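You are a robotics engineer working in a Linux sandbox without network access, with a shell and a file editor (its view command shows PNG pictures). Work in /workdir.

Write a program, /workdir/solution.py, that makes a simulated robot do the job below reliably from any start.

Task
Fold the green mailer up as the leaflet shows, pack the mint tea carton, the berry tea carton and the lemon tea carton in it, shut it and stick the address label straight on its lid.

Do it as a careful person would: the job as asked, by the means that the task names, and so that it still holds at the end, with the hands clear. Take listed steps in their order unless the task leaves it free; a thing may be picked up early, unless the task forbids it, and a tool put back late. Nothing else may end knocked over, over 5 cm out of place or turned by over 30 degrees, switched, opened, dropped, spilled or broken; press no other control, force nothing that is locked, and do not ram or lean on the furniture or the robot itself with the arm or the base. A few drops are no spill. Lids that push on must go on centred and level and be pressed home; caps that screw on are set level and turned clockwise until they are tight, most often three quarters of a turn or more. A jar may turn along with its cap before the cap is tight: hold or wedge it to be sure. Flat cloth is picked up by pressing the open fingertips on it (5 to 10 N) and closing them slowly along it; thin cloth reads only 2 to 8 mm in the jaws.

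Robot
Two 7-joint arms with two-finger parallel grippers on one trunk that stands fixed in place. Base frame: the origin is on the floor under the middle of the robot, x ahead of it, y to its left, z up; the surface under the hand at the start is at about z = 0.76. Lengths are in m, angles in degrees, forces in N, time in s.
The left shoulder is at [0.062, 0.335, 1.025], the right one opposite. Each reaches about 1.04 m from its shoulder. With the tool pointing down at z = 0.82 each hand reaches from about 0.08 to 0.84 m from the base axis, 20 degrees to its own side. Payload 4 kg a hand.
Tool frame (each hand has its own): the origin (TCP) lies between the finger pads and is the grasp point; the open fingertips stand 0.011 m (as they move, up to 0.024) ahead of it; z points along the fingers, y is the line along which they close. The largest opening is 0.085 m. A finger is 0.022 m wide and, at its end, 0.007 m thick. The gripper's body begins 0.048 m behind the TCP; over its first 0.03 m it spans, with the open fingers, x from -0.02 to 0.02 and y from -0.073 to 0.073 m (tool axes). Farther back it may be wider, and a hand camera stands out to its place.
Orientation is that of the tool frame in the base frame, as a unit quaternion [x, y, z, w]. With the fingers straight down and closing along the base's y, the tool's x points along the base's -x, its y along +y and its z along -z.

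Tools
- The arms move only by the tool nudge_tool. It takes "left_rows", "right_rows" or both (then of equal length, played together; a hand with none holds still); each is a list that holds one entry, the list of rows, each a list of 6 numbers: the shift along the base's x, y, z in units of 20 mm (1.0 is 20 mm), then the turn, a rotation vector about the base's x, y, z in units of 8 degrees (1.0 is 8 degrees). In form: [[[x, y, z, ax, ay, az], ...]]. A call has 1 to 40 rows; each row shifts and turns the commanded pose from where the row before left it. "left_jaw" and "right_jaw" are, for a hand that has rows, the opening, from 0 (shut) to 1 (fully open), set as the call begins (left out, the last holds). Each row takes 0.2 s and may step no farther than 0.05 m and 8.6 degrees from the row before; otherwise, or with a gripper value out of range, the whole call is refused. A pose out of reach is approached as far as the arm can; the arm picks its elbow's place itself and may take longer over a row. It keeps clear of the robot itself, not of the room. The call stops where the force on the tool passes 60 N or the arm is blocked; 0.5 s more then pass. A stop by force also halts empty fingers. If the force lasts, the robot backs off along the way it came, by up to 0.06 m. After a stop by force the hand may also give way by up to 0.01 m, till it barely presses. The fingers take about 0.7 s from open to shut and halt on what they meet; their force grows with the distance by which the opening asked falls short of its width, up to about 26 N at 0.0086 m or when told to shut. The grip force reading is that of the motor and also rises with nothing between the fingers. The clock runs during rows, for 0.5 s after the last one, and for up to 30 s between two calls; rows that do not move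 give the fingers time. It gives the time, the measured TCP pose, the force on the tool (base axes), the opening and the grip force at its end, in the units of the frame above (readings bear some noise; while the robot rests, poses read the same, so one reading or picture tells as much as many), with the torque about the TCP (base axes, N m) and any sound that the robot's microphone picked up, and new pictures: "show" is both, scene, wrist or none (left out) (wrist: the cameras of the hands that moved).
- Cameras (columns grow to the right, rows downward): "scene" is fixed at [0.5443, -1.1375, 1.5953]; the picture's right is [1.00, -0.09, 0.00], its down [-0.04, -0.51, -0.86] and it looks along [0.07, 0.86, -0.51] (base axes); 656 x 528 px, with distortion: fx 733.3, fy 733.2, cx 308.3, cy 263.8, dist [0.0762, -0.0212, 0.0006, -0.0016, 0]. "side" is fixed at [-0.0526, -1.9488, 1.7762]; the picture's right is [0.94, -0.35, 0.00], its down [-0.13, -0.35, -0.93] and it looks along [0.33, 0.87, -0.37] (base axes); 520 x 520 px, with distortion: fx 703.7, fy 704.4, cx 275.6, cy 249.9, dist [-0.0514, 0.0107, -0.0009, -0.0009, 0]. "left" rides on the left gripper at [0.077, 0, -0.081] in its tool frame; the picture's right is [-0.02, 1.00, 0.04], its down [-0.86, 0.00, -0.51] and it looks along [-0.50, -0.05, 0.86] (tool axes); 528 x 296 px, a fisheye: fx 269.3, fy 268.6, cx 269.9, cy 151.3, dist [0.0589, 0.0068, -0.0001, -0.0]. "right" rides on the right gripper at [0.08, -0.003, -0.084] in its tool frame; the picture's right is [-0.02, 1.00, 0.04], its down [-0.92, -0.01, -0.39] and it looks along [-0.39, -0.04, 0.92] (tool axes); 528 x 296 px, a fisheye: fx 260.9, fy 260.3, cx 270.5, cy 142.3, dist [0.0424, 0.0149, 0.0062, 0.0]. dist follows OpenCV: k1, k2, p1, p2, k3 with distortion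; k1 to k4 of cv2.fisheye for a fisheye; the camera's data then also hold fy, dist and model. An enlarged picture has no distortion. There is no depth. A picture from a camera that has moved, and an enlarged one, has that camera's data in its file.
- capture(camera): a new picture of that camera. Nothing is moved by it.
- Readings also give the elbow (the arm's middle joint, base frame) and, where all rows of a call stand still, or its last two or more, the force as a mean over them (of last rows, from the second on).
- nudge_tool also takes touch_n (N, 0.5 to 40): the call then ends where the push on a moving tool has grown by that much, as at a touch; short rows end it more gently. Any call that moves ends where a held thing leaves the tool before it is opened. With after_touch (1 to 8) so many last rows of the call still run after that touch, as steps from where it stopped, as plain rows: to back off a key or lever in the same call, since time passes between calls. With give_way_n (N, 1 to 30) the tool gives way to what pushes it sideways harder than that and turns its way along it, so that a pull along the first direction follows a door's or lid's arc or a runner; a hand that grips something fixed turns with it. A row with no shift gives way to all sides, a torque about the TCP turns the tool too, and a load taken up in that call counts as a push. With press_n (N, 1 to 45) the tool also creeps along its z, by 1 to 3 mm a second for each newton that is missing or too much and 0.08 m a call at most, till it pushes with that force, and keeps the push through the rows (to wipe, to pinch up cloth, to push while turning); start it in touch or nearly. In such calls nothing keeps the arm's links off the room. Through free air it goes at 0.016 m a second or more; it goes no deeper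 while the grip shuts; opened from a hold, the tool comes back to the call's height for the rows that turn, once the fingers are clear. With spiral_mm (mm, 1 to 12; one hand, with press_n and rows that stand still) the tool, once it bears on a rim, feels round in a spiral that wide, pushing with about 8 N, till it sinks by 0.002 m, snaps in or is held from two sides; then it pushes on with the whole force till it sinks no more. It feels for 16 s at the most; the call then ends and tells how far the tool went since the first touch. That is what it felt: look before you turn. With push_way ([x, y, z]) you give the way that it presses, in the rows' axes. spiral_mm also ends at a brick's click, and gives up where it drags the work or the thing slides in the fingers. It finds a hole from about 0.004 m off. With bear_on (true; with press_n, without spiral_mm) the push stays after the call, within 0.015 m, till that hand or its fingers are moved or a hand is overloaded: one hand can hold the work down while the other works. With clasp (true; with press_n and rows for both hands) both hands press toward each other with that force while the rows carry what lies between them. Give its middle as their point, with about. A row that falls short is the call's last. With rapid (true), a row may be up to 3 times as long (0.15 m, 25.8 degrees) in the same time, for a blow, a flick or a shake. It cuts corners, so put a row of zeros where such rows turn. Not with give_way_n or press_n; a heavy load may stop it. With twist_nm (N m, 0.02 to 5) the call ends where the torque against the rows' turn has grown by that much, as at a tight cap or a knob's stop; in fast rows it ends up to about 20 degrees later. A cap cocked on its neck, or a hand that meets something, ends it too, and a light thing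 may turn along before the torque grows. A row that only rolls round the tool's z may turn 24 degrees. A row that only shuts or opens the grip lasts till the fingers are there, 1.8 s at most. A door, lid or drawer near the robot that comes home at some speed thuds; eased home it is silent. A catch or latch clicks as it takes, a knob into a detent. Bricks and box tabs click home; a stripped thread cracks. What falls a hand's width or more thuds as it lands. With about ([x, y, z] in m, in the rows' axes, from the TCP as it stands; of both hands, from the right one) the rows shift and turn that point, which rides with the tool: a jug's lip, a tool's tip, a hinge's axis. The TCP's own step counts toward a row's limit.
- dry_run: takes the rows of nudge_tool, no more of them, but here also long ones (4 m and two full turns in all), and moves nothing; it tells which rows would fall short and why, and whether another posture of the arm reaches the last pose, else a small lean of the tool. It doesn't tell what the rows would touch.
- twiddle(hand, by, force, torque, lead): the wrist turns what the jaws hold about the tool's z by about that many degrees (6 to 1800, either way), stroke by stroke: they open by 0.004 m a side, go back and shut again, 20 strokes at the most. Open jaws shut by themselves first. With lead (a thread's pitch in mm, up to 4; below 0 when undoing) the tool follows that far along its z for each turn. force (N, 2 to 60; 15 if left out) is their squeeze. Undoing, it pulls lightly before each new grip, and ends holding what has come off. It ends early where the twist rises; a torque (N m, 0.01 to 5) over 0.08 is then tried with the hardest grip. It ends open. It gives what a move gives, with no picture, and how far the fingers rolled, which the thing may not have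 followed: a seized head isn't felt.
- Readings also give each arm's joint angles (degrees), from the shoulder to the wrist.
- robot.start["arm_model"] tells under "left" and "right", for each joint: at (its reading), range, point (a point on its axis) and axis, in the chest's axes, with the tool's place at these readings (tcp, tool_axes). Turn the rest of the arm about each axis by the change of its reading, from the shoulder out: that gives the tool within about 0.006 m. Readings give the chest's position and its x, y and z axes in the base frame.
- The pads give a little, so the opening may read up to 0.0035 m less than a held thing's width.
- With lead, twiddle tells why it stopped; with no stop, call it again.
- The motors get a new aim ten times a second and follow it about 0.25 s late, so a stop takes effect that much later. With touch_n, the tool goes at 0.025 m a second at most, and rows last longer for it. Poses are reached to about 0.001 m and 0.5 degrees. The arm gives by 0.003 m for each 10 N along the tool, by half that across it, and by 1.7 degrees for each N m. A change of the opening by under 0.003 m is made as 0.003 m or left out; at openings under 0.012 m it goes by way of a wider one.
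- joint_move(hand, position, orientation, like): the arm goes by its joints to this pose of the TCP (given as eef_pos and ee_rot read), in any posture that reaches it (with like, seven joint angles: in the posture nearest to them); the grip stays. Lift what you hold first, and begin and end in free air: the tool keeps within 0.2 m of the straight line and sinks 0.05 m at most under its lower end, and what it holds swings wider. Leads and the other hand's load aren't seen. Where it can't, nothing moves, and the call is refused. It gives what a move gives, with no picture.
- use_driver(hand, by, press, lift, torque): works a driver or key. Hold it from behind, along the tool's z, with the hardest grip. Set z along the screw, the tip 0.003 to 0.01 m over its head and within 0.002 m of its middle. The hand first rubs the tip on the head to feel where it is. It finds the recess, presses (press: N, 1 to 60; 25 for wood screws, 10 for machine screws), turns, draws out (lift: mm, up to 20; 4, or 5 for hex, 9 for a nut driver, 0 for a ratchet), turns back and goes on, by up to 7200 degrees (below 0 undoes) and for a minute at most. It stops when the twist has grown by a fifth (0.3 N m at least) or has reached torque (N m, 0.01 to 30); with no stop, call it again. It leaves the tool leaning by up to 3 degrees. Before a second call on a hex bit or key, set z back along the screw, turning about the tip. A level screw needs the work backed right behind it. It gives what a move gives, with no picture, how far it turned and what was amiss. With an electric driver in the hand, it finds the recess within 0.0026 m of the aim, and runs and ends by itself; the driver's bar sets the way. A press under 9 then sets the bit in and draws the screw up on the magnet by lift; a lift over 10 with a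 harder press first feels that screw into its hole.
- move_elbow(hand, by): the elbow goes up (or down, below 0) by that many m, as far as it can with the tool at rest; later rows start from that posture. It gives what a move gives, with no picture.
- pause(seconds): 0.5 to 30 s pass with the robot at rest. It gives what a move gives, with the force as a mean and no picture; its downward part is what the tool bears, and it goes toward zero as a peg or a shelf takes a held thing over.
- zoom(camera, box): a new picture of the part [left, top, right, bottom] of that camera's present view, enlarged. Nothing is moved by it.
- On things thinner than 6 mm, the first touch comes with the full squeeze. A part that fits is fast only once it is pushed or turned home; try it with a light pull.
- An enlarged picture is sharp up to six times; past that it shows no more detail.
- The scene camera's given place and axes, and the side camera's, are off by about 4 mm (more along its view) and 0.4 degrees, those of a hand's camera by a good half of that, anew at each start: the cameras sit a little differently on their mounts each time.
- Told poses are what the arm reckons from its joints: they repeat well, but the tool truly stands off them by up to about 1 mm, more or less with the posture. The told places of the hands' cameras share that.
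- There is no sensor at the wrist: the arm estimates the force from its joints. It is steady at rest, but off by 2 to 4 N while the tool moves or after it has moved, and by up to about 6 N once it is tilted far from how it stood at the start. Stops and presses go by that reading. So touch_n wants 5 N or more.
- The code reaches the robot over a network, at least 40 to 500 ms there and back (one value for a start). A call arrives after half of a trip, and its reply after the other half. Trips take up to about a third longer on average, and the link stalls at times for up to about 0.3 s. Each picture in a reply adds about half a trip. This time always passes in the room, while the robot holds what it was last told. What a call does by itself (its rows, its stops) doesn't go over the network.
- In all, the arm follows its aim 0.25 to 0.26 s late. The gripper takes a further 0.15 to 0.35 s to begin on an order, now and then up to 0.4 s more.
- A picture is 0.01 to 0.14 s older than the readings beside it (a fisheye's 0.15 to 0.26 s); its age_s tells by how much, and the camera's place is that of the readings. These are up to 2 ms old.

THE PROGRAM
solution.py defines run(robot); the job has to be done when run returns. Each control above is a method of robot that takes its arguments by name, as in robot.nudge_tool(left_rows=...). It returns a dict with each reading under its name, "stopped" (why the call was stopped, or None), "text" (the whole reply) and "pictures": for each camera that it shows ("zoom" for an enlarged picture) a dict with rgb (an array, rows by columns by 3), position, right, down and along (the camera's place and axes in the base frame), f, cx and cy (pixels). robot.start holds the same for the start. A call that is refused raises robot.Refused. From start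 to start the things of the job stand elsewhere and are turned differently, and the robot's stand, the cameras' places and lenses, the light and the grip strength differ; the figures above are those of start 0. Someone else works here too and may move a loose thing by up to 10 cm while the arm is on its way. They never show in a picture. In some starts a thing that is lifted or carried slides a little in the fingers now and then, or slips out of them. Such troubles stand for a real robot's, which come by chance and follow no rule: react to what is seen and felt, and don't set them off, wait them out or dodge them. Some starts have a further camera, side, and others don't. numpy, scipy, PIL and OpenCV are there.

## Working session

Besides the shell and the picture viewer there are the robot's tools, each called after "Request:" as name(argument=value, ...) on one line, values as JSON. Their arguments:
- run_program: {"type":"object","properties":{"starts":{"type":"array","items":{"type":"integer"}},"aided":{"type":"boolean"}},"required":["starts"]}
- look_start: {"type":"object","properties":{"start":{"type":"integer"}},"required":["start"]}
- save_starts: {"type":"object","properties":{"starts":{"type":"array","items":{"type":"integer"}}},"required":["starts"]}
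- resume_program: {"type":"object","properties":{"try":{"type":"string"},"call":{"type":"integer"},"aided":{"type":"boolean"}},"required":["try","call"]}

Start 0 reads:
clock: 0.0
left_eef_pos: [0.4259, 0.4086, 1.0736]
left_ee_rot: [0.001, 1.0, 0.0, 0.001]
left_contact_force: [0.0, 0.0, 0.0]
left_torque: [0.0, 0.0, 0.0]
left_gripper_width: 0.0853
left_grasp_force: 0.1
left_joint angles: [18.9, 9.5, 37.5, 92.7, -5.9, 79.7, -160.6]
left_elbow: [0.1309, 0.3131, 1.4392]
right_eef_pos: [0.3762, -0.0095, 1.0632]
right_ee_rot: [0.001, 1.0, 0.0, 0.0]
right_contact_force: [0.0, 0.0, 0.0]
right_torque: [0.0, 0.0, 0.0]
right_gripper_width: 0.0853
right_grasp_force: 0.0
right_joint angles: [46.6, 19.4, 2.0, 79.6, -0.7, 81.0, 135.3]
right_elbow: [0.1599, -0.2319, 1.4223]
chest position: [-0.0, 0.0001, 1.0247]
chest axes: [[1.0, -0.0003, 0.0], [0.0003, 1.0, 0.0], [0.0, 0.0, 1.0]]
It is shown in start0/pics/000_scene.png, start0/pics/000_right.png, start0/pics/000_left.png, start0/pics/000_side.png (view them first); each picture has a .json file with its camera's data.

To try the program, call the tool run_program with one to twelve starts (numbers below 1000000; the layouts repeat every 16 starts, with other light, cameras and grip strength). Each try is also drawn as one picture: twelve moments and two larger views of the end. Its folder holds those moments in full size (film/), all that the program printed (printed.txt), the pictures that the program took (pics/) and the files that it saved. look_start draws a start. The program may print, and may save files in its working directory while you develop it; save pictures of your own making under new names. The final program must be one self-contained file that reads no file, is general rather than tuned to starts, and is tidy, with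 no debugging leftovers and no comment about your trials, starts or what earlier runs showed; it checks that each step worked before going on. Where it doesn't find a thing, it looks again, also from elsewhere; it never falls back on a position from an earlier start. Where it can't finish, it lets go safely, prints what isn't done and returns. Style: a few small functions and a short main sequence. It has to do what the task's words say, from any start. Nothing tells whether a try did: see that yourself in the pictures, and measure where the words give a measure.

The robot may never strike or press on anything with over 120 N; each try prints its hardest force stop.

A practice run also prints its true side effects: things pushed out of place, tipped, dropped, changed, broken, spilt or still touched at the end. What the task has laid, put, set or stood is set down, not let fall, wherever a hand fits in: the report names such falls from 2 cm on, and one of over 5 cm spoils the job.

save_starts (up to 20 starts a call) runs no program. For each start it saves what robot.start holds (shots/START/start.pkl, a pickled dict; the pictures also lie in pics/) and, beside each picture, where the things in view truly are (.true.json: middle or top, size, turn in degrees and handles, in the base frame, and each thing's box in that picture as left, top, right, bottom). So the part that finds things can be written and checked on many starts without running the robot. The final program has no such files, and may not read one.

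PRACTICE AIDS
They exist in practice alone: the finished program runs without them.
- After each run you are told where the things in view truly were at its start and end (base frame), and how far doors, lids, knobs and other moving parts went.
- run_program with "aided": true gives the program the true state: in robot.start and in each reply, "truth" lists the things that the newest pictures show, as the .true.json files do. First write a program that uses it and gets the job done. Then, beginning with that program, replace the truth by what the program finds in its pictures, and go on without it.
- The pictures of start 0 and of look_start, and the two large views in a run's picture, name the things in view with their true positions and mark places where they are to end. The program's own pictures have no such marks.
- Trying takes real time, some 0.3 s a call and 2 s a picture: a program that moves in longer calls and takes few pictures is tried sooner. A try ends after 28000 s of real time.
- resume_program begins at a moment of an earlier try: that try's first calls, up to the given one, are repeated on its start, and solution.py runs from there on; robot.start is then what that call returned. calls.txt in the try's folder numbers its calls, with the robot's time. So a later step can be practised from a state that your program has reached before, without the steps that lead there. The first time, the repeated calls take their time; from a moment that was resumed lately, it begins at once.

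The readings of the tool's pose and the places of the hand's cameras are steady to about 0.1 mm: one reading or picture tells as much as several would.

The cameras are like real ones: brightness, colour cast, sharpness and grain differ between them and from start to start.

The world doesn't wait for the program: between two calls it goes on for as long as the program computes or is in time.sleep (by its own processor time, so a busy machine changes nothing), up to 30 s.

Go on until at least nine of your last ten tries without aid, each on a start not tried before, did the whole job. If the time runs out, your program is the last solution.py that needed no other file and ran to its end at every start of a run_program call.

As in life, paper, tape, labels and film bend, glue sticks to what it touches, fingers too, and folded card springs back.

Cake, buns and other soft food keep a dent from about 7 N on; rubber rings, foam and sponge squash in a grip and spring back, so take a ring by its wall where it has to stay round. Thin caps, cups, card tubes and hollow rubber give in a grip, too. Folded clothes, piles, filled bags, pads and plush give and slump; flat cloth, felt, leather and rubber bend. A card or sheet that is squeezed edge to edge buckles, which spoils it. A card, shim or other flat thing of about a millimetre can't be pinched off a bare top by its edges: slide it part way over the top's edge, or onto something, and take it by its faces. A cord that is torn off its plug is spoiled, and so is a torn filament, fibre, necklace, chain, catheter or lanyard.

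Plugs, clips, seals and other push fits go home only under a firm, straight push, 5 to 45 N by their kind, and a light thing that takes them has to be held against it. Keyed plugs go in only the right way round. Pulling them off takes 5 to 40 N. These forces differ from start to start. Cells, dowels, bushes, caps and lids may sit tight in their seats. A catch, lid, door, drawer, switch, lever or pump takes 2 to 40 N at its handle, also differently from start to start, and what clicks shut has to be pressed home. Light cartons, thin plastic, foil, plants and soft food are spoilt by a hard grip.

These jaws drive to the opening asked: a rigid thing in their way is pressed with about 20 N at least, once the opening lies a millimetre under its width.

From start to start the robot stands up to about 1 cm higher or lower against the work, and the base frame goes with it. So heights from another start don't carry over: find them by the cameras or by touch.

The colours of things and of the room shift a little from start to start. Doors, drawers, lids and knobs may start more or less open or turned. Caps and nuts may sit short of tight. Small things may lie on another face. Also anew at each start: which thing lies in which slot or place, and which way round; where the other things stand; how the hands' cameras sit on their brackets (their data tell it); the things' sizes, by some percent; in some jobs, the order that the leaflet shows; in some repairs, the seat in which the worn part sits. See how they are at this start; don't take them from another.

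```bash
cd /workdir; ls -laR . | head -50; cat start0/pics/*.json; nproc; free -g; python3 -c "import cv2, scipy, numpy; print(cv2.__version__, scipy.__version__, numpy.__version__)"
```

```text
.:
total 16
drwxr-xr-x  4 agent agent 4096 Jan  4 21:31 .
drwxr-xr-x 22 root  root  4096 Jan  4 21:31 ..
drwxr-xr-x  2 agent agent 4096 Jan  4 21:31 pics
drwxr-xr-x  3 agent agent 4096 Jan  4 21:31 start0

./pics:
total 8
drwxr-xr-x 2 agent agent 4096 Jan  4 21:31 .
drwxr-xr-x 4 agent agent 4096 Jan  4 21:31 ..

./start0:
total 12
drwxr-xr-x 3 agent agent 4096 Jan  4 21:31 .
drwxr-xr-x 4 agent agent 4096 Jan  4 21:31 ..
drwxr-xr-x 2 agent agent 4096 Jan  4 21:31 pics

./start0/pics:
total 1356
drwxr-xr-x 2 agent agent   4096 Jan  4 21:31 .
drwxr-xr-x 3 agent agent   4096 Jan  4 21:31 ..
-rw-r--r-- 1 agent agent    272 Jan  1  1970 000_left.json
-rw-r--r-- 1 agent agent 219645 Jan  1  1970 000_left.png
-rw-r--r-- 1 agent agent    270 Jan  1  1970 000_right.json
-rw-r--r-- 1 agent agent 221268 Jan  1  1970 000_right.png
-rw-r--r-- 1 agent agent    278 Jan  1  1970 000_scene.json
-rw-r--r-- 1 agent agent 522882 Jan  1  1970 000_scene.png
-rw-r--r-- 1 agent agent    280 Jan  1  1970 000_side.json
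-rw-r--r-- 1 agent agent 392180 Jan  1  1970 000_side.png
{"position": [0.3475, 0.4082, 1.1551], "right": [0.0259, 0.9988, -0.042], "down": [0.8626, -0.001, 0.5059], "along": [0.5052, -0.0493, -0.8616], "f": 269.3, "cx": 269.9, "cy": 151.3, "fy": 268.6, "dist": [0.0589, 0.0068, -0.0001, -0.0], "model": "fisheye", "age_s": 0.217}{"position": [0.2951, -0.0121, 1.1469], "right": [0.0265, 0.999, -0.0364], "down": [0.9195, -0.01, 0.3928], "along": [0.3921, -0.0439, -0.9188], "f": 260.9, "cx": 270.5, "cy": 142.3, "fy": 260.3, "dist": [0.0424, 0.0149, 0.0062, 0.0], "model": "fisheye", "age_s": 0.244}{"position": [0.5443, -1.1375, 1.5953], "right": [0.9962, -0.0866, 0.0], "down": [-0.0444, -0.5109, -0.8585], "along": [0.0743, 0.8553, -0.5128], "f": 733.3, "cx": 308.3, "cy": 263.8, "fy": 733.2, "dist": [0.0762, -0.0212, 0.0006, -0.0016, 0], "model": "radial", "age_s": 0.068}{"position": [-0.0526, -1.9488, 1.7762], "right": [0.9367, -0.3501, 0.0], "down": [-0.1299, -0.3474, -0.9287], "along": [0.3251, 0.8699, -0.3709], "f": 703.7, "cx": 275.6, "cy": 249.9, "fy": 704.4, "dist": [-0.0514, 0.0107, -0.0009, -0.0009, 0], "model": "radial", "age_s": 0.067}2
               total        used        free      shared  buff/cache   available
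Mem:               3           0           3           0           0           3
Swap:              0           0           0
4.12.0 1.16.1 2.3.5
```

View /workdir/start0/pics/000_scene.png

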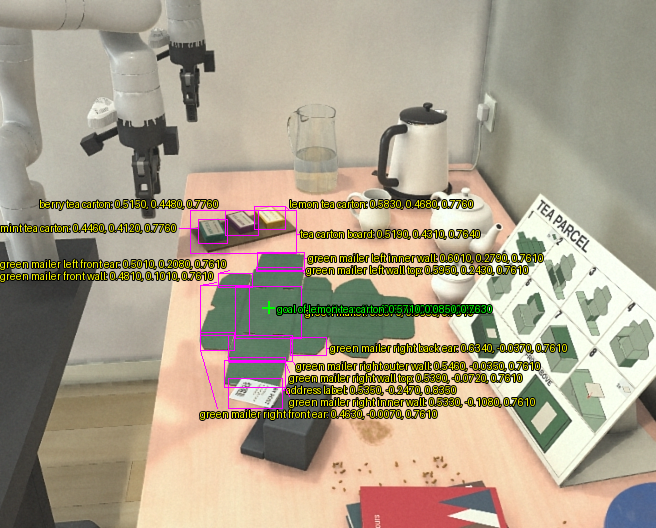

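View /workdir/start0/pics/000_right.png

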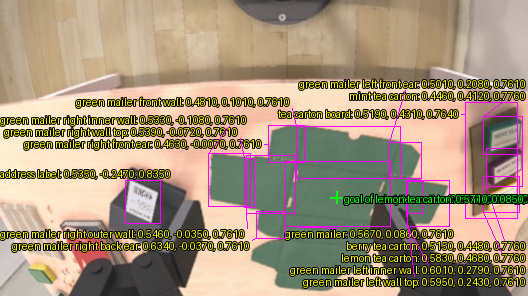

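View /workdir/start0/pics/000_left.png

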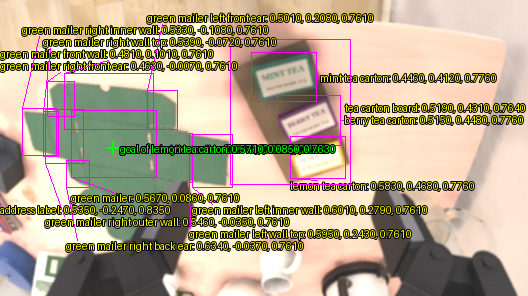

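View /workdir/start0/pics/000_side.png

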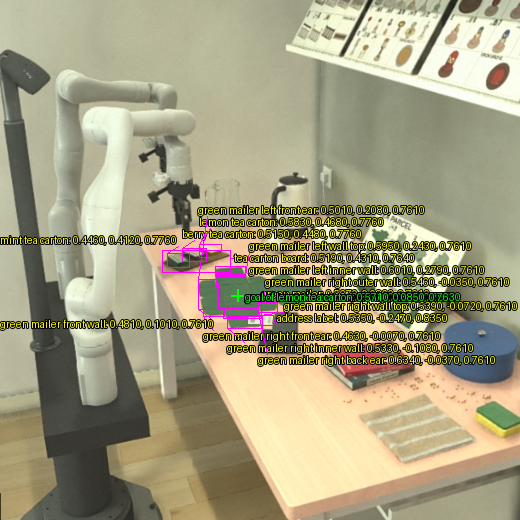

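Request:
save_starts(starts=[0,1,2,3,4,5,6,7,8,9,10,11,12,13,14,15])

```text
shots/0: start.pkl, pics/000_scene.true.json, pics/000_right.true.json, pics/000_left.true.json, pics/000_side.true.json
shots/1: start.pkl, pics/000_scene.true.json, pics/000_right.true.json, pics/000_left.true.json, pics/000_side.true.json
shots/2: start.pkl, pics/000_scene.true.json, pics/000_right.true.json, pics/000_left.true.json, pics/000_side.true.json
shots/3: start.pkl, pics/000_scene.true.json, pics/000_right.true.json, pics/000_left.true.json, pics/000_side.true.json
shots/4: start.pkl, pics/000_scene.true.json, pics/000_right.true.json, pics/000_left.true.json, pics/000_side.true.json
shots/5: start.pkl, pics/000_scene.true.json, pics/000_right.true.json, pics/000_left.true.json, pics/000_side.true.json
shots/6: start.pkl, pics/000_scene.true.json, pics/000_right.true.json, pics/000_left.true.json, pics/000_side.true.json
shots/7: start.pkl, pics/000_scene.true.json, pics/000_right.true.json, pics/000_left.true.json, pics/000_side.true.json
shots/8: start.pkl, pics/000_scene.true.json, pics/000_right.true.json, pics/000_left.true.json, pics/000_side.true.json
shots/9: start.pkl, pics/000_scene.true.json, pics/000_right.true.json, pics/000_left.true.json, pics/000_side.true.json
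shots/10: start.pkl, pics/000_scene.true.json, pics/000_right.true.json, pics/000_left.true.json, pics/000_side.true.json
shots/11: start.pkl, pics/000_scene.true.json, pics/000_right.true.json, pics/000_left.true.json, pics/000_side.true.json
shots/12: start.pkl, pics/000_scene.true.json, pics/000_right.true.json, pics/000_left.true.json, pics/000_side.true.json
shots/13: start.pkl, pics/000_scene.true.json, pics/000_right.true.json, pics/000_left.true.json, pics/000_side.true.json
shots/14: start.pkl, pics/000_scene.true.json, pics/000_right.true.json, pics/000_left.true.json, pics/000_side.true.json
shots/15: start.pkl, pics/000_scene.true.json, pics/000_right.true.json, pics/000_left.true.json, pics/000_side.true.json
```

```bash
cd /workdir; ls -R shots | head -40; cat shots/0/pics/*scene.true.json
```

```text
shots:
0
1
10
11
12
13
14
15
2
3
4
5
6
7
8
9

shots/0:
pics
start.pkl

shots/0/pics:
000_left.json
000_left.png
000_left.true.json
000_right.json
000_right.png
000_right.true.json
000_scene.json
000_scene.png
000_scene.true.json
000_side.json
000_side.png
000_side.true.json

shots/1:
pics
start.pkl

{"time_s": 0.0, "things": [{"name": "green mailer", "centre": [0.567, 0.086, 0.761], "size": [0.176, 0.108, 0.003], "yaw": -100.0, "tilt": 0, "foot_top_z": [0.76, 0.763], "box": [235, 286, 301, 338]}, {"name": "mint tea carton", "centre": [0.446, 0.412, 0.776], "size": [0.082, 0.049, 0.017], "yaw": 104.0, "tilt": 0, "foot_top_z": [0.767, 0.784], "box": [198, 219, 227, 243]}, {"name": "green mailer inside", "top": [0.571, 0.085, 0.763], "size": [0.132, 0.081], "yaw": -100.0}, {"name": "berry tea carton", "centre": [0.515, 0.448, 0.776], "size": [0.082, 0.049, 0.017], "yaw": 115.0, "tilt": 0, "foot_top_z": [0.767, 0.784], "box": [225, 210, 258, 235]}, {"name": "lemon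 tea carton", "centre": [0.583, 0.468, 0.776], "size": [0.082, 0.049, 0.017], "yaw": -70.0, "tilt": 0, "foot_top_z": [0.767, 0.784], "box": [254, 206, 285, 229]}, {"name": "address label", "centre": [0.535, -0.247, 0.835], "size": [0.05, 0.07, 0.0], "yaw": -115.0, "tilt": 0, "foot_top_z": [0.835, 0.836], "box": [228, 378, 282, 408]}, {"name": "green mailer right front ear", "centre": [0.463, -0.007, 0.761], "handles": [[0.464, -0.025, 0.761]], "moves": "turns", "axis": [-0.98, 0.17, 0.0], "pivot": [0.465, 0.017, 0.761], "now": -0.0, "shut_open": [90.0, 0.0], "box": [200, 332, 234, 350]}, {"name": "tea carton board", "centre": [0.519, 0.431, 0.764], "size": [0.119, 0.228, 0.007], "yaw": -68.0, "tilt": 0, "foot_top_z": [0.76, 0.767], "box": [190, 210, 296, 253]}, {"name": "green mailer front wall", "centre": [0.481, 0.101, 0.761], "moves": "turns", "axis": [0.17, 0.98, 0.0], "pivot": [0.514, 0.095, 0.761], "now": 0.0, "shut_open": [90.0, 0.0], "box": [200, 285, 249, 335]}, {"name": "green mailer right outer wall", "centre": [0.546, -0.035, 0.761], "moves": "turns", "axis": [-0.98, 0.17, 0.0], "pivot": [0.552, -0.001, 0.761], "now": -0.0, "shut_open": [90.0, 0.0], "box": [228, 335, 292, 361]}, {"name": "green mailer right wall top", "centre": [0.539, -0.072, 0.761], "moves": "turns", "axis": [-0.98, 0.17, 0.0], "pivot": [0.54, -0.068, 0.761], "now": 0.0, "shut_open": [90.0, 0.0], "box": [229, 357, 285, 362]}, {"name": "green mailer right inner wall", "centre": [0.533, -0.108, 0.761], "handles": [[0.529, -0.133, 0.761]], "moves": "turns", "axis": [-0.98, 0.17, 0.0], "pivot": [0.539, -0.075, 0.761], "now": 0.0, "shut_open": [90.0, 0.0], "box": [224, 360, 285, 387]}, {"name": "green mailer left front ear", "centre": [0.501, 0.208, 0.761], "handles": [[0.508, 0.225, 0.761]], "moves":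 "turns", "axis": [0.98, -0.17, 0.0], "pivot": [0.494, 0.185, 0.761], "now": -0.0, "shut_open": [90.0, 0.0], "box": [218, 273, 252, 287]}, {"name": "green mailer left inner wall", "centre": [0.601, 0.279, 0.761], "handles": [[0.606, 0.305, 0.761]], "moves": "turns", "axis": [0.98, -0.17, 0.0], "pivot": [0.595, 0.246, 0.761], "now": 0.0, "shut_open": [90.0, 0.0], "box": [257, 252, 304, 270]}, {"name": "green mailer left wall top", "centre": [0.595, 0.243, 0.761], "moves": "turns", "axis": [0.98, -0.17, 0.0], "pivot": [0.594, 0.24, 0.761], "now": 0.0, "shut_open": [90.0, 0.0], "box": [256, 267, 302, 271]}, {"name": "green mailer right back ear", "centre": [0.634, -0.037, 0.761], "handles": [[0.627, -0.054, 0.761]], "moves": "turns", "axis": [-0.98, 0.17, 0.0], "pivot": [0.64, -0.013, 0.761], "now": 0.0, "shut_open": [90.0, 0.0], "box": [290, 337, 326, 355]}]}
```

```bash
cd /workdir; cat > show_true.py <<'E'
import json,sys,glob
s=sys.argv[1]
d={}
for f in glob.glob(f'shots/{s}/pics/*.true.json'):
    for t in json.load(open(f))['things']:
        t.pop('box',None); d[t['name']]=t
for k in sorted(d): print(d[k])
E
python3 show_true.py 0; python3 - <<'E'
import pickle
d=pickle.load(open('/workdir/shots/0/start.pkl','rb'))
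for k,v in d.items():
    if k=='pictures':
        for c,p in v.items(): print(c,{a:(b if a!='rgb' else b.shape) for a,b in p.items()})
    else: print(k,v)
E
```

```text
{'name': 'address label', 'centre': [0.535, -0.247, 0.835], 'size': [0.05, 0.07, 0.0], 'yaw': -115.0, 'tilt': 0, 'foot_top_z': [0.835, 0.836]}
{'name': 'berry tea carton', 'centre': [0.515, 0.448, 0.776], 'size': [0.082, 0.049, 0.017], 'yaw': 115.0, 'tilt': 0, 'foot_top_z': [0.767, 0.784]}
{'name': 'green mailer', 'centre': [0.567, 0.086, 0.761], 'size': [0.176, 0.108, 0.003], 'yaw': -100.0, 'tilt': 0, 'foot_top_z': [0.76, 0.763]}
{'name': 'green mailer front wall', 'centre': [0.481, 0.101, 0.761], 'moves': 'turns', 'axis': [0.17, 0.98, 0.0], 'pivot': [0.514, 0.095, 0.761], 'now': 0.0, 'shut_open': [90.0, 0.0]}
{'name': 'green mailer inside', 'top': [0.571, 0.085, 0.763], 'size': [0.132, 0.081], 'yaw': -100.0}
{'name': 'green mailer left front ear', 'centre': [0.501, 0.208, 0.761], 'handles': [[0.508, 0.225, 0.761]], 'moves': 'turns', 'axis': [0.98, -0.17, 0.0], 'pivot': [0.494, 0.185, 0.761], 'now': -0.0, 'shut_open': [90.0, 0.0]}
{'name': 'green mailer left inner wall', 'centre': [0.601, 0.279, 0.761], 'handles': [[0.606, 0.305, 0.761]], 'moves': 'turns', 'axis': [0.98, -0.17, 0.0], 'pivot': [0.595, 0.246, 0.761], 'now': 0.0, 'shut_open': [90.0, 0.0]}
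{'name': 'green mailer left wall top', 'centre': [0.595, 0.243, 0.761], 'moves': 'turns', 'axis': [0.98, -0.17, 0.0], 'pivot': [0.594, 0.24, 0.761], 'now': 0.0, 'shut_open': [90.0, 0.0]}
{'name': 'green mailer right back ear', 'centre': [0.634, -0.037, 0.761], 'handles': [[0.627, -0.054, 0.761]], 'moves': 'turns', 'axis': [-0.98, 0.17, 0.0], 'pivot': [0.64, -0.013, 0.761], 'now': 0.0, 'shut_open': [90.0, 0.0]}
{'name': 'green mailer right front ear', 'centre': [0.463, -0.007, 0.761], 'handles': [[0.464, -0.025, 0.761]], 'moves': 'turns', 'axis': [-0.98, 0.17, 0.0], 'pivot': [0.465, 0.017, 0.761], 'now': -0.0, 'shut_open': [90.0, 0.0]}
{'name': 'green mailer right inner wall', 'centre': [0.533, -0.108, 0.761], 'handles': [[0.529, -0.133, 0.761]], 'moves': 'turns', 'axis': [-0.98, 0.17, 0.0], 'pivot': [0.539, -0.075, 0.761], 'now': 0.0, 'shut_open': [90.0, 0.0]}
{'name': 'green mailer right outer wall', 'centre': [0.546, -0.035, 0.761], 'moves': 'turns', 'axis': [-0.98, 0.17, 0.0], 'pivot': [0.552, -0.001, 0.761], 'now': -0.0, 'shut_open': [90.0, 0.0]}
{'name': 'green mailer right wall top', 'centre': [0.539, -0.072, 0.761], 'moves': 'turns', 'axis': [-0.98, 0.17, 0.0], 'pivot': [0.54, -0.068, 0.761], 'now': 0.0, 'shut_open': [90.0, 0.0]}
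{'name': 'lemon tea carton', 'centre': [0.583, 0.468, 0.776], 'size': [0.082, 0.049, 0.017], 'yaw': -70.0, 'tilt': 0, 'foot_top_z': [0.767, 0.784]}
{'name': 'mint tea carton', 'centre': [0.446, 0.412, 0.776], 'size': [0.082, 0.049, 0.017], 'yaw': 104.0, 'tilt': 0, 'foot_top_z': [0.767, 0.784]}
{'name': 'tea carton board', 'centre': [0.519, 0.431, 0.764], 'size': [0.119, 0.228, 0.007], 'yaw': -68.0, 'tilt': 0, 'foot_top_z': [0.76, 0.767]}
stopped None
text clock: 0.0
left_eef_pos: [0.4259, 0.4086, 1.0736]
left_ee_rot: [0.001, 1.0, 0.0, 0.001]
left_contact_force: [0.0, 0.0, 0.0]
left_torque: [0.0, 0.0, 0.0]
left_gripper_width: 0.0853
left_grasp_force: 0.1
left_joint angles: [18.9, 9.5, 37.5, 92.7, -5.9, 79.7, -160.6]
left_elbow: [0.1309, 0.3131, 1.4392]
right_eef_pos: [0.3762, -0.0095, 1.0632]
right_ee_rot: [0.001, 1.0, 0.0, 0.0]
right_contact_force: [0.0, 0.0, 0.0]
right_torque: [0.0, 0.0, 0.0]
right_gripper_width: 0.0853
right_grasp_force: 0.0
right_joint angles: [46.6, 19.4, 2.0, 79.6, -0.7, 81.0, 135.3]
right_elbow: [0.1599, -0.2319, 1.4223]
chest position: [-0.0, 0.0001, 1.0247]
chest axes: [[1.0, -0.0003, 0.0], [0.0003, 1.0, 0.0], [0.0, 0.0, 1.0]]
clock 0.0
left_eef_pos [0.4259, 0.4086, 1.0736]
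left_ee_rot [0.001, 1.0, 0.0, 0.001]
left_contact_force [0.0, 0.0, 0.0]
left_torque [0.0, 0.0, 0.0]
left_gripper_width 0.0853
left_grasp_force 0.1
left_joint angles [18.9, 9.5, 37.5, 92.7, -5.9, 79.7, -160.6]
left_elbow [0.1309, 0.3131, 1.4392]
right_eef_pos [0.3762, -0.0095, 1.0632]
right_ee_rot [0.001, 1.0, 0.0, 0.0]
right_contact_force [0.0, 0.0, 0.0]
right_torque [0.0, 0.0, 0.0]
right_gripper_width 0.0853
right_grasp_force 0.0
right_joint angles [46.6, 19.4, 2.0, 79.6, -0.7, 81.0, 135.3]
right_elbow [0.1599, -0.2319, 1.4223]
chest position [-0.0, 0.0001, 1.0247]
chest axes [[1.0, -0.0003, 0.0], [0.0003, 1.0, 0.0], [0.0, 0.0, 1.0]]
scene {'position': array([ 0.5443, -1.1375,  1.5953]), 'right': array([ 0.9962, -0.0866,  0.    ]), 'down': array([-0.0444, -0.5109, -0.8585]), 'along': array([ 0.0743,  0.8553, -0.5128]), 'f': 733.3, 'cx': 308.3, 'cy': 263.8, 'fy': 733.2, 'dist': array([ 0.0762, -0.0212,  0.0006, -0.0016,  0.    ]), 'model': 'radial', 'age_s': 0.068, 'rgb': (528, 656, 3)}
right {'position': array([ 0.2951, -0.0121,  1.1469]), 'right': array([ 0.0265,  0.999 , -0.0364]), 'down': array([ 0.9195, -0.01  ,  0.3928]), 'along': array([ 0.3921, -0.0439, -0.9188]), 'f': 260.9, 'cx': 270.5, 'cy': 142.3, 'fy': 260.3, 'dist': array([0.0424, 0.0149, 0.0062, 0.    ]), 'model': 'fisheye', 'age_s': 0.244, 'rgb': (296, 528, 3)}
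left {'position': array([0.3475, 0.4082, 1.1551]), 'right': array([ 0.0259,  0.9988, -0.042 ]), 'down': array([ 0.8626, -0.001 ,  0.5059]), 'along': array([ 0.5052, -0.0493, -0.8616]), 'f': 269.3, 'cx': 269.9, 'cy': 151.3, 'fy': 268.6, 'dist': array([ 0.0589,  0.0068, -0.0001, -0.    ]), 'model': 'fisheye', 'age_s': 0.217, 'rgb': (296, 528, 3)}
side {'position': array([-0.0526, -1.9488,  1.7762]), 'right': array([ 0.9367, -0.3501,  0.    ]), 'down': array([-0.1299, -0.3474, -0.9287]), 'along': array([ 0.3251,  0.8699, -0.3709]), 'f': 703.7, 'cx': 275.6, 'cy': 249.9, 'fy': 704.4, 'dist': array([-0.0514,  0.0107, -0.0009, -0.0009,  0.    ]), 'model': 'radial', 'age_s': 0.067, 'rgb': (520, 520, 3)}
arm_model {'left': {'at': [18.88, 9.46, 37.55, 92.7, -5.87, 79.73, -160.63], 'range': [[-175.0, 175.0], [-126.0, 126.0], [-175.0, 175.0], [2.0, 145.0], [-175.0, 175.0], [-117.0, 117.0], [-175.0, 175.0]], 'point': [[0.06, 0.33, -0.1284], [0.0617, 0.3351, 0.0], [0.0965, 0.3299, 0.2075], [0.1312, 0.3127, 0.4144], [0.3268, 0.3746, 0.377], [0.4252, 0.409, 0.3583], [0.4256, 0.4088, 0.1908]], 'axis': [[0.0, 0.0, -1.0], [0.3235, 0.9462, 0.0], [0.1555, -0.0531, 0.9864], [-0.3123, 0.9447, 0.1001], [0.9288, 0.3258, -0.1765], [-0.3311, 0.9436, -0.0005], [0.0019, 0.0002, -1.0]], 'slides': [False, False, False, False, False, False, False], 'tcp': [0.4259, 0.4088, 0.0488], 'tool_axes': [[-1.0, 0.0006, -0.0019], [0.0006, 1.0, 0.0002], [0.0019, 0.0002, -1.0]]}, 'right': {'at': [46.58, 19.35, 1.99, 79.64, -0.67, 81.01, 135.34], 'range': [[-175.0, 175.0], [-126.0, 126.0], [-175.0, 175.0], [2.0, 145.0], [-175.0, 175.0], [-117.0, 117.0], [-175.0, 175.0]], 'point': [[0.06, -0.33, -0.1284], [0.0639, -0.3337, 0.0], [0.1165, -0.2874, 0.1985], [0.1599, -0.2323, 0.3969], [0.302, -0.0832, 0.3643], [0.3764,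 -0.0096, 0.3477], [0.3763, -0.0095, 0.1803]], 'axis': [[0.0, 0.0, 1.0], [-0.7264, 0.6873, 0.0], [-0.2278, -0.2407, -0.9435], [-0.7034, 0.7107, -0.0115], [-0.7033, -0.6935, 0.1562], [-0.7021, 0.7121, 0.0001], [0.0, -0.0001, 1.0]], 'slides': [False, False, False, False, False, False, False], 'tcp': [0.3763, -0.0094, 0.0382], 'tool_axes': [[-1.0, 0.0012, 0.0], [0.0012, 1.0, 0.0001], [0.0, 0.0001, -1.0]]}}
```

```bash
cd /workdir; for s in $(seq 0 15); do echo == $s; python3 show_true.py $s | grep -E "'green mailer'|carton|label|inside" | cut -c1-170; done; python3 - <<'E'
from PIL import Image
for j in range(4):
    W=Image.new('RGB',(656*2,528*2))
    for i in range(4):
        W.paste(Image.open(f'/workdir/shots/{j*4+i}/pics/000_scene.png'),(656*(i%2),528*(i//2)))
    W.save(f'/workdir/pics/m{j}.png')
E
```

```text
== 0
{'name': 'address label', 'centre': [0.535, -0.247, 0.835], 'size': [0.05, 0.07, 0.0], 'yaw': -115.0, 'tilt': 0, 'foot_top_z': [0.835, 0.836]}
{'name': 'berry tea carton', 'centre': [0.515, 0.448, 0.776], 'size': [0.082, 0.049, 0.017], 'yaw': 115.0, 'tilt': 0, 'foot_top_z': [0.767, 0.784]}
{'name': 'green mailer', 'centre': [0.567, 0.086, 0.761], 'size': [0.176, 0.108, 0.003], 'yaw': -100.0, 'tilt': 0, 'foot_top_z': [0.76, 0.763]}
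{'name': 'green mailer inside', 'top': [0.571, 0.085, 0.763], 'size': [0.132, 0.081], 'yaw': -100.0}
{'name': 'lemon tea carton', 'centre': [0.583, 0.468, 0.776], 'size': [0.082, 0.049, 0.017], 'yaw': -70.0, 'tilt': 0, 'foot_top_z': [0.767, 0.784]}
{'name': 'mint tea carton', 'centre': [0.446, 0.412, 0.776], 'size': [0.082, 0.049, 0.017], 'yaw': 104.0, 'tilt': 0, 'foot_top_z': [0.767, 0.784]}
{'name': 'tea carton board', 'centre': [0.519, 0.431, 0.764], 'size': [0.119, 0.228, 0.007], 'yaw': -68.0, 'tilt': 0, 'foot_top_z': [0.76, 0.767]}
== 1
{'name': 'address label', 'centre': [0.4, -0.415, 0.835], 'size': [0.05, 0.07, 0.0], 'yaw': -115.0, 'tilt': 0, 'foot_top_z': [0.835, 0.836]}
{'name': 'berry tea carton', 'centre': [0.613, 0.233, 0.775], 'size': [0.086, 0.051, 0.016], 'yaw': -106.0, 'tilt': 0, 'foot_top_z': [0.767, 0.784]}
{'name': 'green mailer', 'centre': [0.479, -0.114, 0.761], 'size': [0.176, 0.108, 0.003], 'yaw': -84.0, 'tilt': 0, 'foot_top_z': [0.76, 0.763]}
{'name': 'green mailer inside', 'top': [0.483, -0.113, 0.763], 'size': [0.132, 0.081], 'yaw': -84.0}
{'name': 'label feeder', 'centre': [0.444, -0.435, 0.797], 'size': [0.12, 0.118, 0.075], 'yaw': -115.0, 'tilt': 0, 'foot_top_z': [0.76, 0.835]}
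{'name': 'lemon tea carton', 'centre': [0.518, 0.243, 0.775], 'size': [0.086, 0.051, 0.016], 'yaw': 93.0, 'tilt': 0, 'foot_top_z': [0.767, 0.784]}
{'name': 'mint tea carton', 'centre': [0.442, 0.25, 0.775], 'size': [0.086, 0.051, 0.016], 'yaw': 92.0, 'tilt': 0, 'foot_top_z': [0.767, 0.784]}
{'name': 'tea carton board', 'centre': [0.529, 0.239, 0.764], 'size': [0.119, 0.254, 0.008], 'yaw': 94.0, 'tilt': 0, 'foot_top_z': [0.76, 0.767]}
== 2
{'name': 'address label', 'centre': [0.565, -0.19, 0.835], 'size': [0.05, 0.07, 0.0], 'yaw': -93.0, 'tilt': 0, 'foot_top_z': [0.835, 0.836]}
{'name': 'berry tea carton', 'centre': [0.689, 0.449, 0.776], 'size': [0.086, 0.052, 0.016], 'yaw': 100.0, 'tilt': 0, 'foot_top_z': [0.768, 0.784]}
{'name': 'green mailer', 'centre': [0.609, 0.132, 0.761], 'size': [0.176, 0.108, 0.003], 'yaw': -104.0, 'tilt': 0, 'foot_top_z': [0.76, 0.763]}
{'name': 'green mailer inside', 'top': [0.613, 0.131, 0.763], 'size': [0.132, 0.081], 'yaw': -104.0}
{'name': 'label feeder', 'centre': [0.613, -0.192, 0.797], 'size': [0.12, 0.118, 0.075], 'yaw': -93.0, 'tilt': 0, 'foot_top_z': [0.76, 0.835]}
{'name': 'lemon tea carton', 'centre': [0.524, 0.422, 0.776], 'size': [0.086, 0.052, 0.016], 'yaw': -74.0, 'tilt': 0, 'foot_top_z': [0.768, 0.784]}
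{'name': 'mint tea carton', 'centre': [0.607, 0.449, 0.776], 'size': [0.086, 0.052, 0.016], 'yaw': 102.0, 'tilt': 0, 'foot_top_z': [0.768, 0.784]}
{'name': 'tea carton board', 'centre': [0.601, 0.439, 0.764], 'size': [0.118, 0.236, 0.008], 'yaw': 103.0, 'tilt': 0, 'foot_top_z': [0.76, 0.768]}
== 3
{'name': 'address label', 'centre': [0.506, -0.268, 0.837], 'size': [0.05, 0.07, 0.0], 'yaw': -110.0, 'tilt': 0, 'foot_top_z': [0.837, 0.838]}
{'name': 'berry tea carton', 'centre': [0.504, 0.409, 0.778], 'size': [0.085, 0.051, 0.017], 'yaw': -69.0, 'tilt': 0, 'foot_top_z': [0.769, 0.786]}
{'name': 'green mailer', 'centre': [0.606, 0.152, 0.763], 'size': [0.176, 0.108, 0.003], 'yaw': -126.0, 'tilt': 0, 'foot_top_z': [0.762, 0.765]}
{'name': 'green mailer inside', 'top': [0.609, 0.15, 0.765], 'size': [0.132, 0.081], 'yaw': -126.0}
{'name': 'label feeder', 'centre': [0.551, -0.284, 0.799], 'size': [0.12, 0.118, 0.075], 'yaw': -110.0, 'tilt': 0, 'foot_top_z': [0.762, 0.837]}
{'name': 'lemon tea carton', 'centre': [0.596, 0.42, 0.778], 'size': [0.085, 0.051, 0.017], 'yaw': -79.0, 'tilt': 0, 'foot_top_z': [0.769, 0.786]}
{'name': 'mint tea carton', 'centre': [0.66, 0.441, 0.778], 'size': [0.085, 0.051, 0.017], 'yaw': -76.0, 'tilt': 0, 'foot_top_z': [0.769, 0.786]}
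{'name': 'tea carton board', 'centre': [0.584, 0.421, 0.766], 'size': [0.108, 0.241, 0.007], 'yaw': -82.0, 'tilt': 0, 'foot_top_z': [0.762, 0.769]}
== 4
{'name': 'address label', 'centre': [0.482, -0.356, 0.843], 'size': [0.05, 0.07, 0.0], 'yaw': -75.0, 'tilt': 0, 'foot_top_z': [0.842, 0.843]}
{'name': 'berry tea carton', 'centre': [0.533, 0.317, 0.784], 'size': [0.075, 0.045, 0.018], 'yaw': 121.0, 'tilt': 0, 'foot_top_z': [0.775, 0.793]}
{'name': 'green mailer', 'centre': [0.508, -0.015, 0.769], 'size': [0.176, 0.108, 0.003], 'yaw': -87.0, 'tilt': 0, 'foot_top_z': [0.767, 0.77]}
{'name': 'green mailer inside', 'top': [0.512, -0.014, 0.77], 'size': [0.132, 0.081], 'yaw': -87.0}
{'name': 'lemon tea carton', 'centre': [0.619, 0.327, 0.784], 'size': [0.075, 0.045, 0.018], 'yaw': 86.0, 'tilt': 0, 'foot_top_z': [0.775, 0.793]}
{'name': 'mint tea carton', 'centre': [0.686, 0.309, 0.784], 'size': [0.075, 0.045, 0.018], 'yaw': -83.0, 'tilt': 0, 'foot_top_z': [0.775, 0.793]}
{'name': 'tea carton board', 'centre': [0.606, 0.322, 0.771], 'size': [0.106, 0.237, 0.008], 'yaw': 88.0, 'tilt': 0, 'foot_top_z': [0.767, 0.775]}
== 5
{'name': 'address label', 'centre': [0.539, -0.262, 0.843], 'size': [0.05, 0.07, 0.0], 'yaw': -123.0, 'tilt': 0, 'foot_top_z': [0.843, 0.844]}
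{'name': 'berry tea carton', 'centre': [0.658, 0.421, 0.784], 'size': [0.085, 0.051, 0.018], 'yaw': -57.0, 'tilt': 0, 'foot_top_z': [0.775, 0.793]}
{'name': 'green mailer', 'centre': [0.551, 0.019, 0.77], 'size': [0.176, 0.108, 0.003], 'yaw': -120.0, 'tilt': 0, 'foot_top_z': [0.768, 0.771]}
{'name': 'green mailer inside', 'top': [0.555, 0.017, 0.771], 'size': [0.132, 0.081], 'yaw': -120.0}
{'name': 'lemon tea carton', 'centre': [0.492, 0.357, 0.784], 'size': [0.085, 0.051, 0.018], 'yaw': -70.0, 'tilt': 0, 'foot_top_z': [0.775, 0.793]}
{'name': 'mint tea carton', 'centre': [0.57, 0.39, 0.784], 'size': [0.085, 0.051, 0.018], 'yaw': 27.0, 'tilt': 0, 'foot_top_z': [0.775, 0.793]}
{'name': 'tea carton board', 'centre': [0.57, 0.39, 0.772], 'size': [0.104, 0.253, 0.007], 'yaw': -67.0, 'tilt': 0, 'foot_top_z': [0.768, 0.775]}
== 6
{'name': 'address label', 'centre': [0.543, -0.449, 0.838], 'size': [0.05, 0.07, 0.0], 'yaw': -77.0, 'tilt': 0, 'foot_top_z': [0.838, 0.839]}
{'name': 'berry tea carton', 'centre': [0.557, 0.324, 0.779], 'size': [0.082, 0.049, 0.016], 'yaw': -170.0, 'tilt': 0, 'foot_top_z': [0.771, 0.787]}
{'name': 'green mailer', 'centre': [0.579, -0.112, 0.765], 'size': [0.176, 0.108, 0.003], 'yaw': -135.0, 'tilt': 0, 'foot_top_z': [0.763, 0.766]}
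{'name': 'green mailer inside', 'top': [0.582, -0.115, 0.766], 'size': [0.132, 0.081], 'yaw': -135.0}
{'name': 'lemon tea carton', 'centre': [0.589, 0.159, 0.779], 'size': [0.082, 0.049, 0.016], 'yaw': -149.0, 'tilt': 0, 'foot_top_z': [0.771, 0.787]}
{'name': 'mint tea carton', 'centre': [0.566, 0.239, 0.779], 'size': [0.082, 0.049, 0.016], 'yaw': 5.0, 'tilt': 0, 'foot_top_z': [0.771, 0.787]}
{'name': 'tea carton board', 'centre': [0.578, 0.234, 0.767], 'size': [0.115, 0.244, 0.008], 'yaw': 7.0, 'tilt': 0, 'foot_top_z': [0.763, 0.771]}
== 7
{'name': 'address label', 'centre': [0.474, -0.358, 0.827], 'size': [0.05, 0.07, 0.0], 'yaw': -99.0, 'tilt': 0, 'foot_top_z': [0.827, 0.828]}
{'name': 'berry tea carton', 'centre': [0.405, 0.372, 0.768], 'size': [0.08, 0.048, 0.016], 'yaw': 99.0, 'tilt': 0, 'foot_top_z': [0.76, 0.776]}
{'name': 'green mailer', 'centre': [0.474, 0.017, 0.753], 'size': [0.176, 0.108, 0.003], 'yaw': -82.0, 'tilt': 0, 'foot_top_z': [0.752, 0.755]}
{'name': 'green mailer inside', 'top': [0.478, 0.017, 0.755], 'size': [0.132, 0.081], 'yaw': -82.0}
{'name': 'lemon tea carton', 'centre': [0.583, 0.36, 0.768], 'size': [0.08, 0.048, 0.016], 'yaw': 84.0, 'tilt': 0, 'foot_top_z': [0.76, 0.776]}
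{'name': 'mint tea carton', 'centre': [0.5, 0.342, 0.768], 'size': [0.08, 0.048, 0.016], 'yaw': 167.0, 'tilt': 0, 'foot_top_z': [0.76, 0.776]}
{'name': 'tea carton board', 'centre': [0.494, 0.364, 0.756], 'size': [0.112, 0.258, 0.008], 'yaw': -85.0, 'tilt': 0, 'foot_top_z': [0.752, 0.76]}
== 8
{'name': 'address label', 'centre': [0.445, -0.289, 0.837], 'size': [0.05, 0.07, 0.0], 'yaw': -76.0, 'tilt': 0, 'foot_top_z': [0.836, 0.837]}
{'name': 'berry tea carton', 'centre': [0.413, 0.391, 0.779], 'size': [0.076, 0.045, 0.018], 'yaw': 123.0, 'tilt': 0, 'foot_top_z': [0.77, 0.788]}
{'name': 'green mailer', 'centre': [0.482, 0.087, 0.763], 'size': [0.176, 0.108, 0.003], 'yaw': -123.0, 'tilt': 0, 'foot_top_z': [0.761, 0.764]}
{'name': 'green mailer inside', 'top': [0.485, 0.085, 0.764], 'size': [0.132, 0.081], 'yaw': -123.0}
{'name': 'lemon tea carton', 'centre': [0.5, 0.378, 0.779], 'size': [0.076, 0.045, 0.018], 'yaw': 114.0, 'tilt': 0, 'foot_top_z': [0.77, 0.788]}
{'name': 'mint tea carton', 'centre': [0.355, 0.358, 0.779], 'size': [0.076, 0.045, 0.018], 'yaw': 136.0, 'tilt': 0, 'foot_top_z': [0.77, 0.788]}
{'name': 'tea carton board', 'centre': [0.429, 0.377, 0.766], 'size': [0.119, 0.23, 0.008], 'yaw': -75.0, 'tilt': 0, 'foot_top_z': [0.761, 0.77]}
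== 9
{'name': 'address label', 'centre': [0.528, -0.276, 0.828], 'size': [0.05, 0.07, 0.0], 'yaw': -93.0, 'tilt': 0, 'foot_top_z': [0.827, 0.828]}
{'name': 'berry tea carton', 'centre': [0.545, 0.351, 0.768], 'size': [0.086, 0.052, 0.016], 'yaw': 82.0, 'tilt': 0, 'foot_top_z': [0.76, 0.776]}
{'name': 'green mailer', 'centre': [0.594, 0.012, 0.754], 'size': [0.176, 0.108, 0.003], 'yaw': 30.0, 'tilt': 0, 'foot_top_z': [0.752, 0.755]}
{'name': 'green mailer inside', 'top': [0.592, 0.015, 0.755], 'size': [0.132, 0.081], 'yaw': 30.0}
{'name': 'label feeder', 'centre': [0.576, -0.278, 0.79], 'size': [0.12, 0.118, 0.075], 'yaw': -93.0, 'tilt': 0, 'foot_top_z': [0.752, 0.827]}
{'name': 'lemon tea carton', 'centre': [0.643, 0.338, 0.768], 'size': [0.086, 0.052, 0.016], 'yaw': -81.0, 'tilt': 0, 'foot_top_z': [0.76, 0.776]}
{'name': 'mint tea carton', 'centre': [0.478, 0.366, 0.768], 'size': [0.086, 0.052, 0.016], 'yaw': 85.0, 'tilt': 0, 'foot_top_z': [0.76, 0.776]}
{'name': 'tea carton board', 'centre': [0.561, 0.352, 0.756], 'size': [0.107, 0.251, 0.007], 'yaw': -99.0, 'tilt': 0, 'foot_top_z': [0.752, 0.76]}
== 10
{'name': 'address label', 'centre': [0.564, -0.339, 0.842], 'size': [0.05, 0.07, 0.0], 'yaw': -125.0, 'tilt': 0, 'foot_top_z': [0.842, 0.843]}
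{'name': 'berry tea carton', 'centre': [0.798, 0.324, 0.783], 'size': [0.077, 0.046, 0.016], 'yaw': 140.0, 'tilt': 0, 'foot_top_z': [0.775, 0.791]}
{'name': 'green mailer', 'centre': [0.587, 0.014, 0.768], 'size': [0.176, 0.108, 0.003], 'yaw': -81.0, 'tilt': 0, 'foot_top_z': [0.767, 0.77]}
{'name': 'green mailer inside', 'top': [0.591, 0.014, 0.77], 'size': [0.132, 0.081], 'yaw': -81.0}
{'name': 'label feeder', 'centre': [0.603, -0.366, 0.804], 'size': [0.12, 0.118, 0.075], 'yaw': -125.0, 'tilt': 0, 'foot_top_z': [0.767, 0.842]}
{'name': 'lemon tea carton', 'centre': [0.727, 0.303, 0.783], 'size': [0.077, 0.046, 0.016], 'yaw': 131.0, 'tilt': 0, 'foot_top_z': [0.775, 0.791]}
{'name': 'mint tea carton', 'centre': [0.671, 0.247, 0.783], 'size': [0.077, 0.046, 0.016], 'yaw': 115.0, 'tilt': 0, 'foot_top_z': [0.775, 0.791]}
== 11
{'name': 'address label', 'centre': [0.388, -0.254, 0.836], 'size': [0.05, 0.07, 0.0], 'yaw': -92.0, 'tilt': 0, 'foot_top_z': [0.836, 0.837]}
{'name': 'berry tea carton', 'centre': [0.422, 0.415, 0.777], 'size': [0.082, 0.049, 0.016], 'yaw': 97.0, 'tilt': 0, 'foot_top_z': [0.77, 0.785]}
{'name': 'green mailer', 'centre': [0.439, 0.116, 0.763], 'size': [0.176, 0.108, 0.003], 'yaw': -120.0, 'tilt': 0, 'foot_top_z': [0.761, 0.764]}
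{'name': 'green mailer inside', 'top': [0.442, 0.114, 0.764], 'size': [0.132, 0.081], 'yaw': -120.0}
{'name': 'lemon tea carton', 'centre': [0.489, 0.436, 0.777], 'size': [0.082, 0.049, 0.016], 'yaw': 95.0, 'tilt': 0, 'foot_top_z': [0.77, 0.785]}
{'name': 'mint tea carton', 'centre': [0.347, 0.399, 0.777], 'size': [0.082, 0.049, 0.016], 'yaw': 78.0, 'tilt': 0, 'foot_top_z': [0.77, 0.785]}
{'name': 'tea carton board', 'centre': [0.422, 0.415, 0.765], 'size': [0.114, 0.234, 0.008], 'yaw': -83.0, 'tilt': 0, 'foot_top_z': [0.761, 0.77]}
== 12
{'name': 'address label', 'centre': [0.487, -0.322, 0.84], 'size': [0.05, 0.07, 0.0], 'yaw': -101.0, 'tilt': 0, 'foot_top_z': [0.839, 0.84]}
{'name': 'berry tea carton', 'centre': [0.469, 0.389, 0.78], 'size': [0.083, 0.05, 0.016], 'yaw': -82.0, 'tilt': 0, 'foot_top_z': [0.772, 0.788]}
{'name': 'green mailer', 'centre': [0.532, 0.079, 0.766], 'size': [0.176, 0.108, 0.003], 'yaw': -49.0, 'tilt': 0, 'foot_top_z': [0.764, 0.767]}
{'name': 'green mailer inside', 'top': [0.535, 0.082, 0.767], 'size': [0.132, 0.081], 'yaw': -49.0}
{'name': 'lemon tea carton', 'centre': [0.561, 0.438, 0.78], 'size': [0.083, 0.05, 0.016], 'yaw': 117.0, 'tilt': 0, 'foot_top_z': [0.772, 0.788]}
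{'name': 'mint tea carton', 'centre': [0.399, 0.383, 0.78], 'size': [0.083, 0.05, 0.016], 'yaw': 102.0, 'tilt': 0, 'foot_top_z': [0.772, 0.788]}
{'name': 'tea carton board', 'centre': [0.486, 0.413, 0.768], 'size': [0.117, 0.258, 0.008], 'yaw': -64.0, 'tilt': 0, 'foot_top_z': [0.764, 0.772]}
== 13
{'name': 'address label', 'centre': [0.494, -0.385, 0.827], 'size': [0.05, 0.07, 0.0], 'yaw': -51.0, 'tilt': 0, 'foot_top_z': [0.826, 0.827]}
{'name': 'berry tea carton', 'centre': [0.478, 0.403, 0.768], 'size': [0.075, 0.045, 0.017], 'yaw': -99.0, 'tilt': 0, 'foot_top_z': [0.76, 0.777]}
{'name': 'green mailer', 'centre': [0.501, 0.053, 0.753], 'size': [0.176, 0.108, 0.003], 'yaw': -137.0, 'tilt': 0, 'foot_top_z': [0.751, 0.754]}
{'name': 'green mailer inside', 'top': [0.503, 0.05, 0.754], 'size': [0.132, 0.081], 'yaw': -137.0}
{'name': 'lemon tea carton', 'centre': [0.404, 0.407, 0.768], 'size': [0.075, 0.045, 0.017], 'yaw': -129.0, 'tilt': 0, 'foot_top_z': [0.76, 0.777]}
{'name': 'mint tea carton', 'centre': [0.571, 0.385, 0.768], 'size': [0.075, 0.045, 0.017], 'yaw': -148.0, 'tilt': 0, 'foot_top_z': [0.76, 0.777]}
{'name': 'tea carton board', 'centre': [0.486, 0.392, 0.756], 'size': [0.107, 0.253, 0.009], 'yaw': -95.0, 'tilt': 0, 'foot_top_z': [0.751, 0.76]}
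== 14
{'name': 'address label', 'centre': [0.43, -0.241, 0.829], 'size': [0.05, 0.07, 0.0], 'yaw': -102.0, 'tilt': 0, 'foot_top_z': [0.829, 0.83]}
{'name': 'berry tea carton', 'centre': [0.387, 0.331, 0.771], 'size': [0.077, 0.046, 0.017], 'yaw': 136.0, 'tilt': 0, 'foot_top_z': [0.762, 0.779]}
{'name': 'green mailer', 'centre': [0.503, 0.05, 0.755], 'size': [0.176, 0.108, 0.003], 'yaw': -107.0, 'tilt': 0, 'foot_top_z': [0.754, 0.757]}
{'name': 'green mailer inside', 'top': [0.507, 0.049, 0.757], 'size': [0.132, 0.081], 'yaw': -107.0}
{'name': 'lemon tea carton', 'centre': [0.428, 0.482, 0.771], 'size': [0.077, 0.046, 0.017], 'yaw': -15.0, 'tilt': 0, 'foot_top_z': [0.762, 0.779]}
{'name': 'mint tea carton', 'centre': [0.406, 0.409, 0.771], 'size': [0.077, 0.046, 0.017], 'yaw': 162.0, 'tilt': 0, 'foot_top_z': [0.762, 0.779]}
{'name': 'tea carton board', 'centre': [0.408, 0.402, 0.758], 'size': [0.107, 0.231, 0.008], 'yaw': 158.0, 'tilt': 0, 'foot_top_z': [0.754, 0.762]}
== 15
{'name': 'address label', 'centre': [0.449, -0.286, 0.836], 'size': [0.05, 0.07, 0.0], 'yaw': -108.0, 'tilt': 0, 'foot_top_z': [0.836, 0.837]}
{'name': 'berry tea carton', 'centre': [0.517, 0.302, 0.777], 'size': [0.083, 0.05, 0.016], 'yaw': -119.0, 'tilt': 0, 'foot_top_z': [0.769, 0.785]}
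{'name': 'green mailer', 'centre': [0.549, 0.053, 0.762], 'size': [0.176, 0.108, 0.003], 'yaw': -131.0, 'tilt': 0, 'foot_top_z': [0.761, 0.764]}
{'name': 'green mailer inside', 'top': [0.552, 0.051, 0.764], 'size': [0.132, 0.081], 'yaw': -131.0}
{'name': 'lemon tea carton', 'centre': [0.678, 0.322, 0.777], 'size': [0.083, 0.05, 0.016], 'yaw': 71.0, 'tilt': 0, 'foot_top_z': [0.769, 0.785]}
{'name': 'mint tea carton', 'centre': [0.605, 0.314, 0.777], 'size': [0.083, 0.05, 0.016], 'yaw': 72.0, 'tilt': 0, 'foot_top_z': [0.769, 0.785]}
{'name': 'tea carton board', 'centre': [0.593, 0.317, 0.765], 'size': [0.117, 0.256, 0.008], 'yaw': -87.0, 'tilt': 0, 'foot_top_z': [0.761, 0.769]}
```

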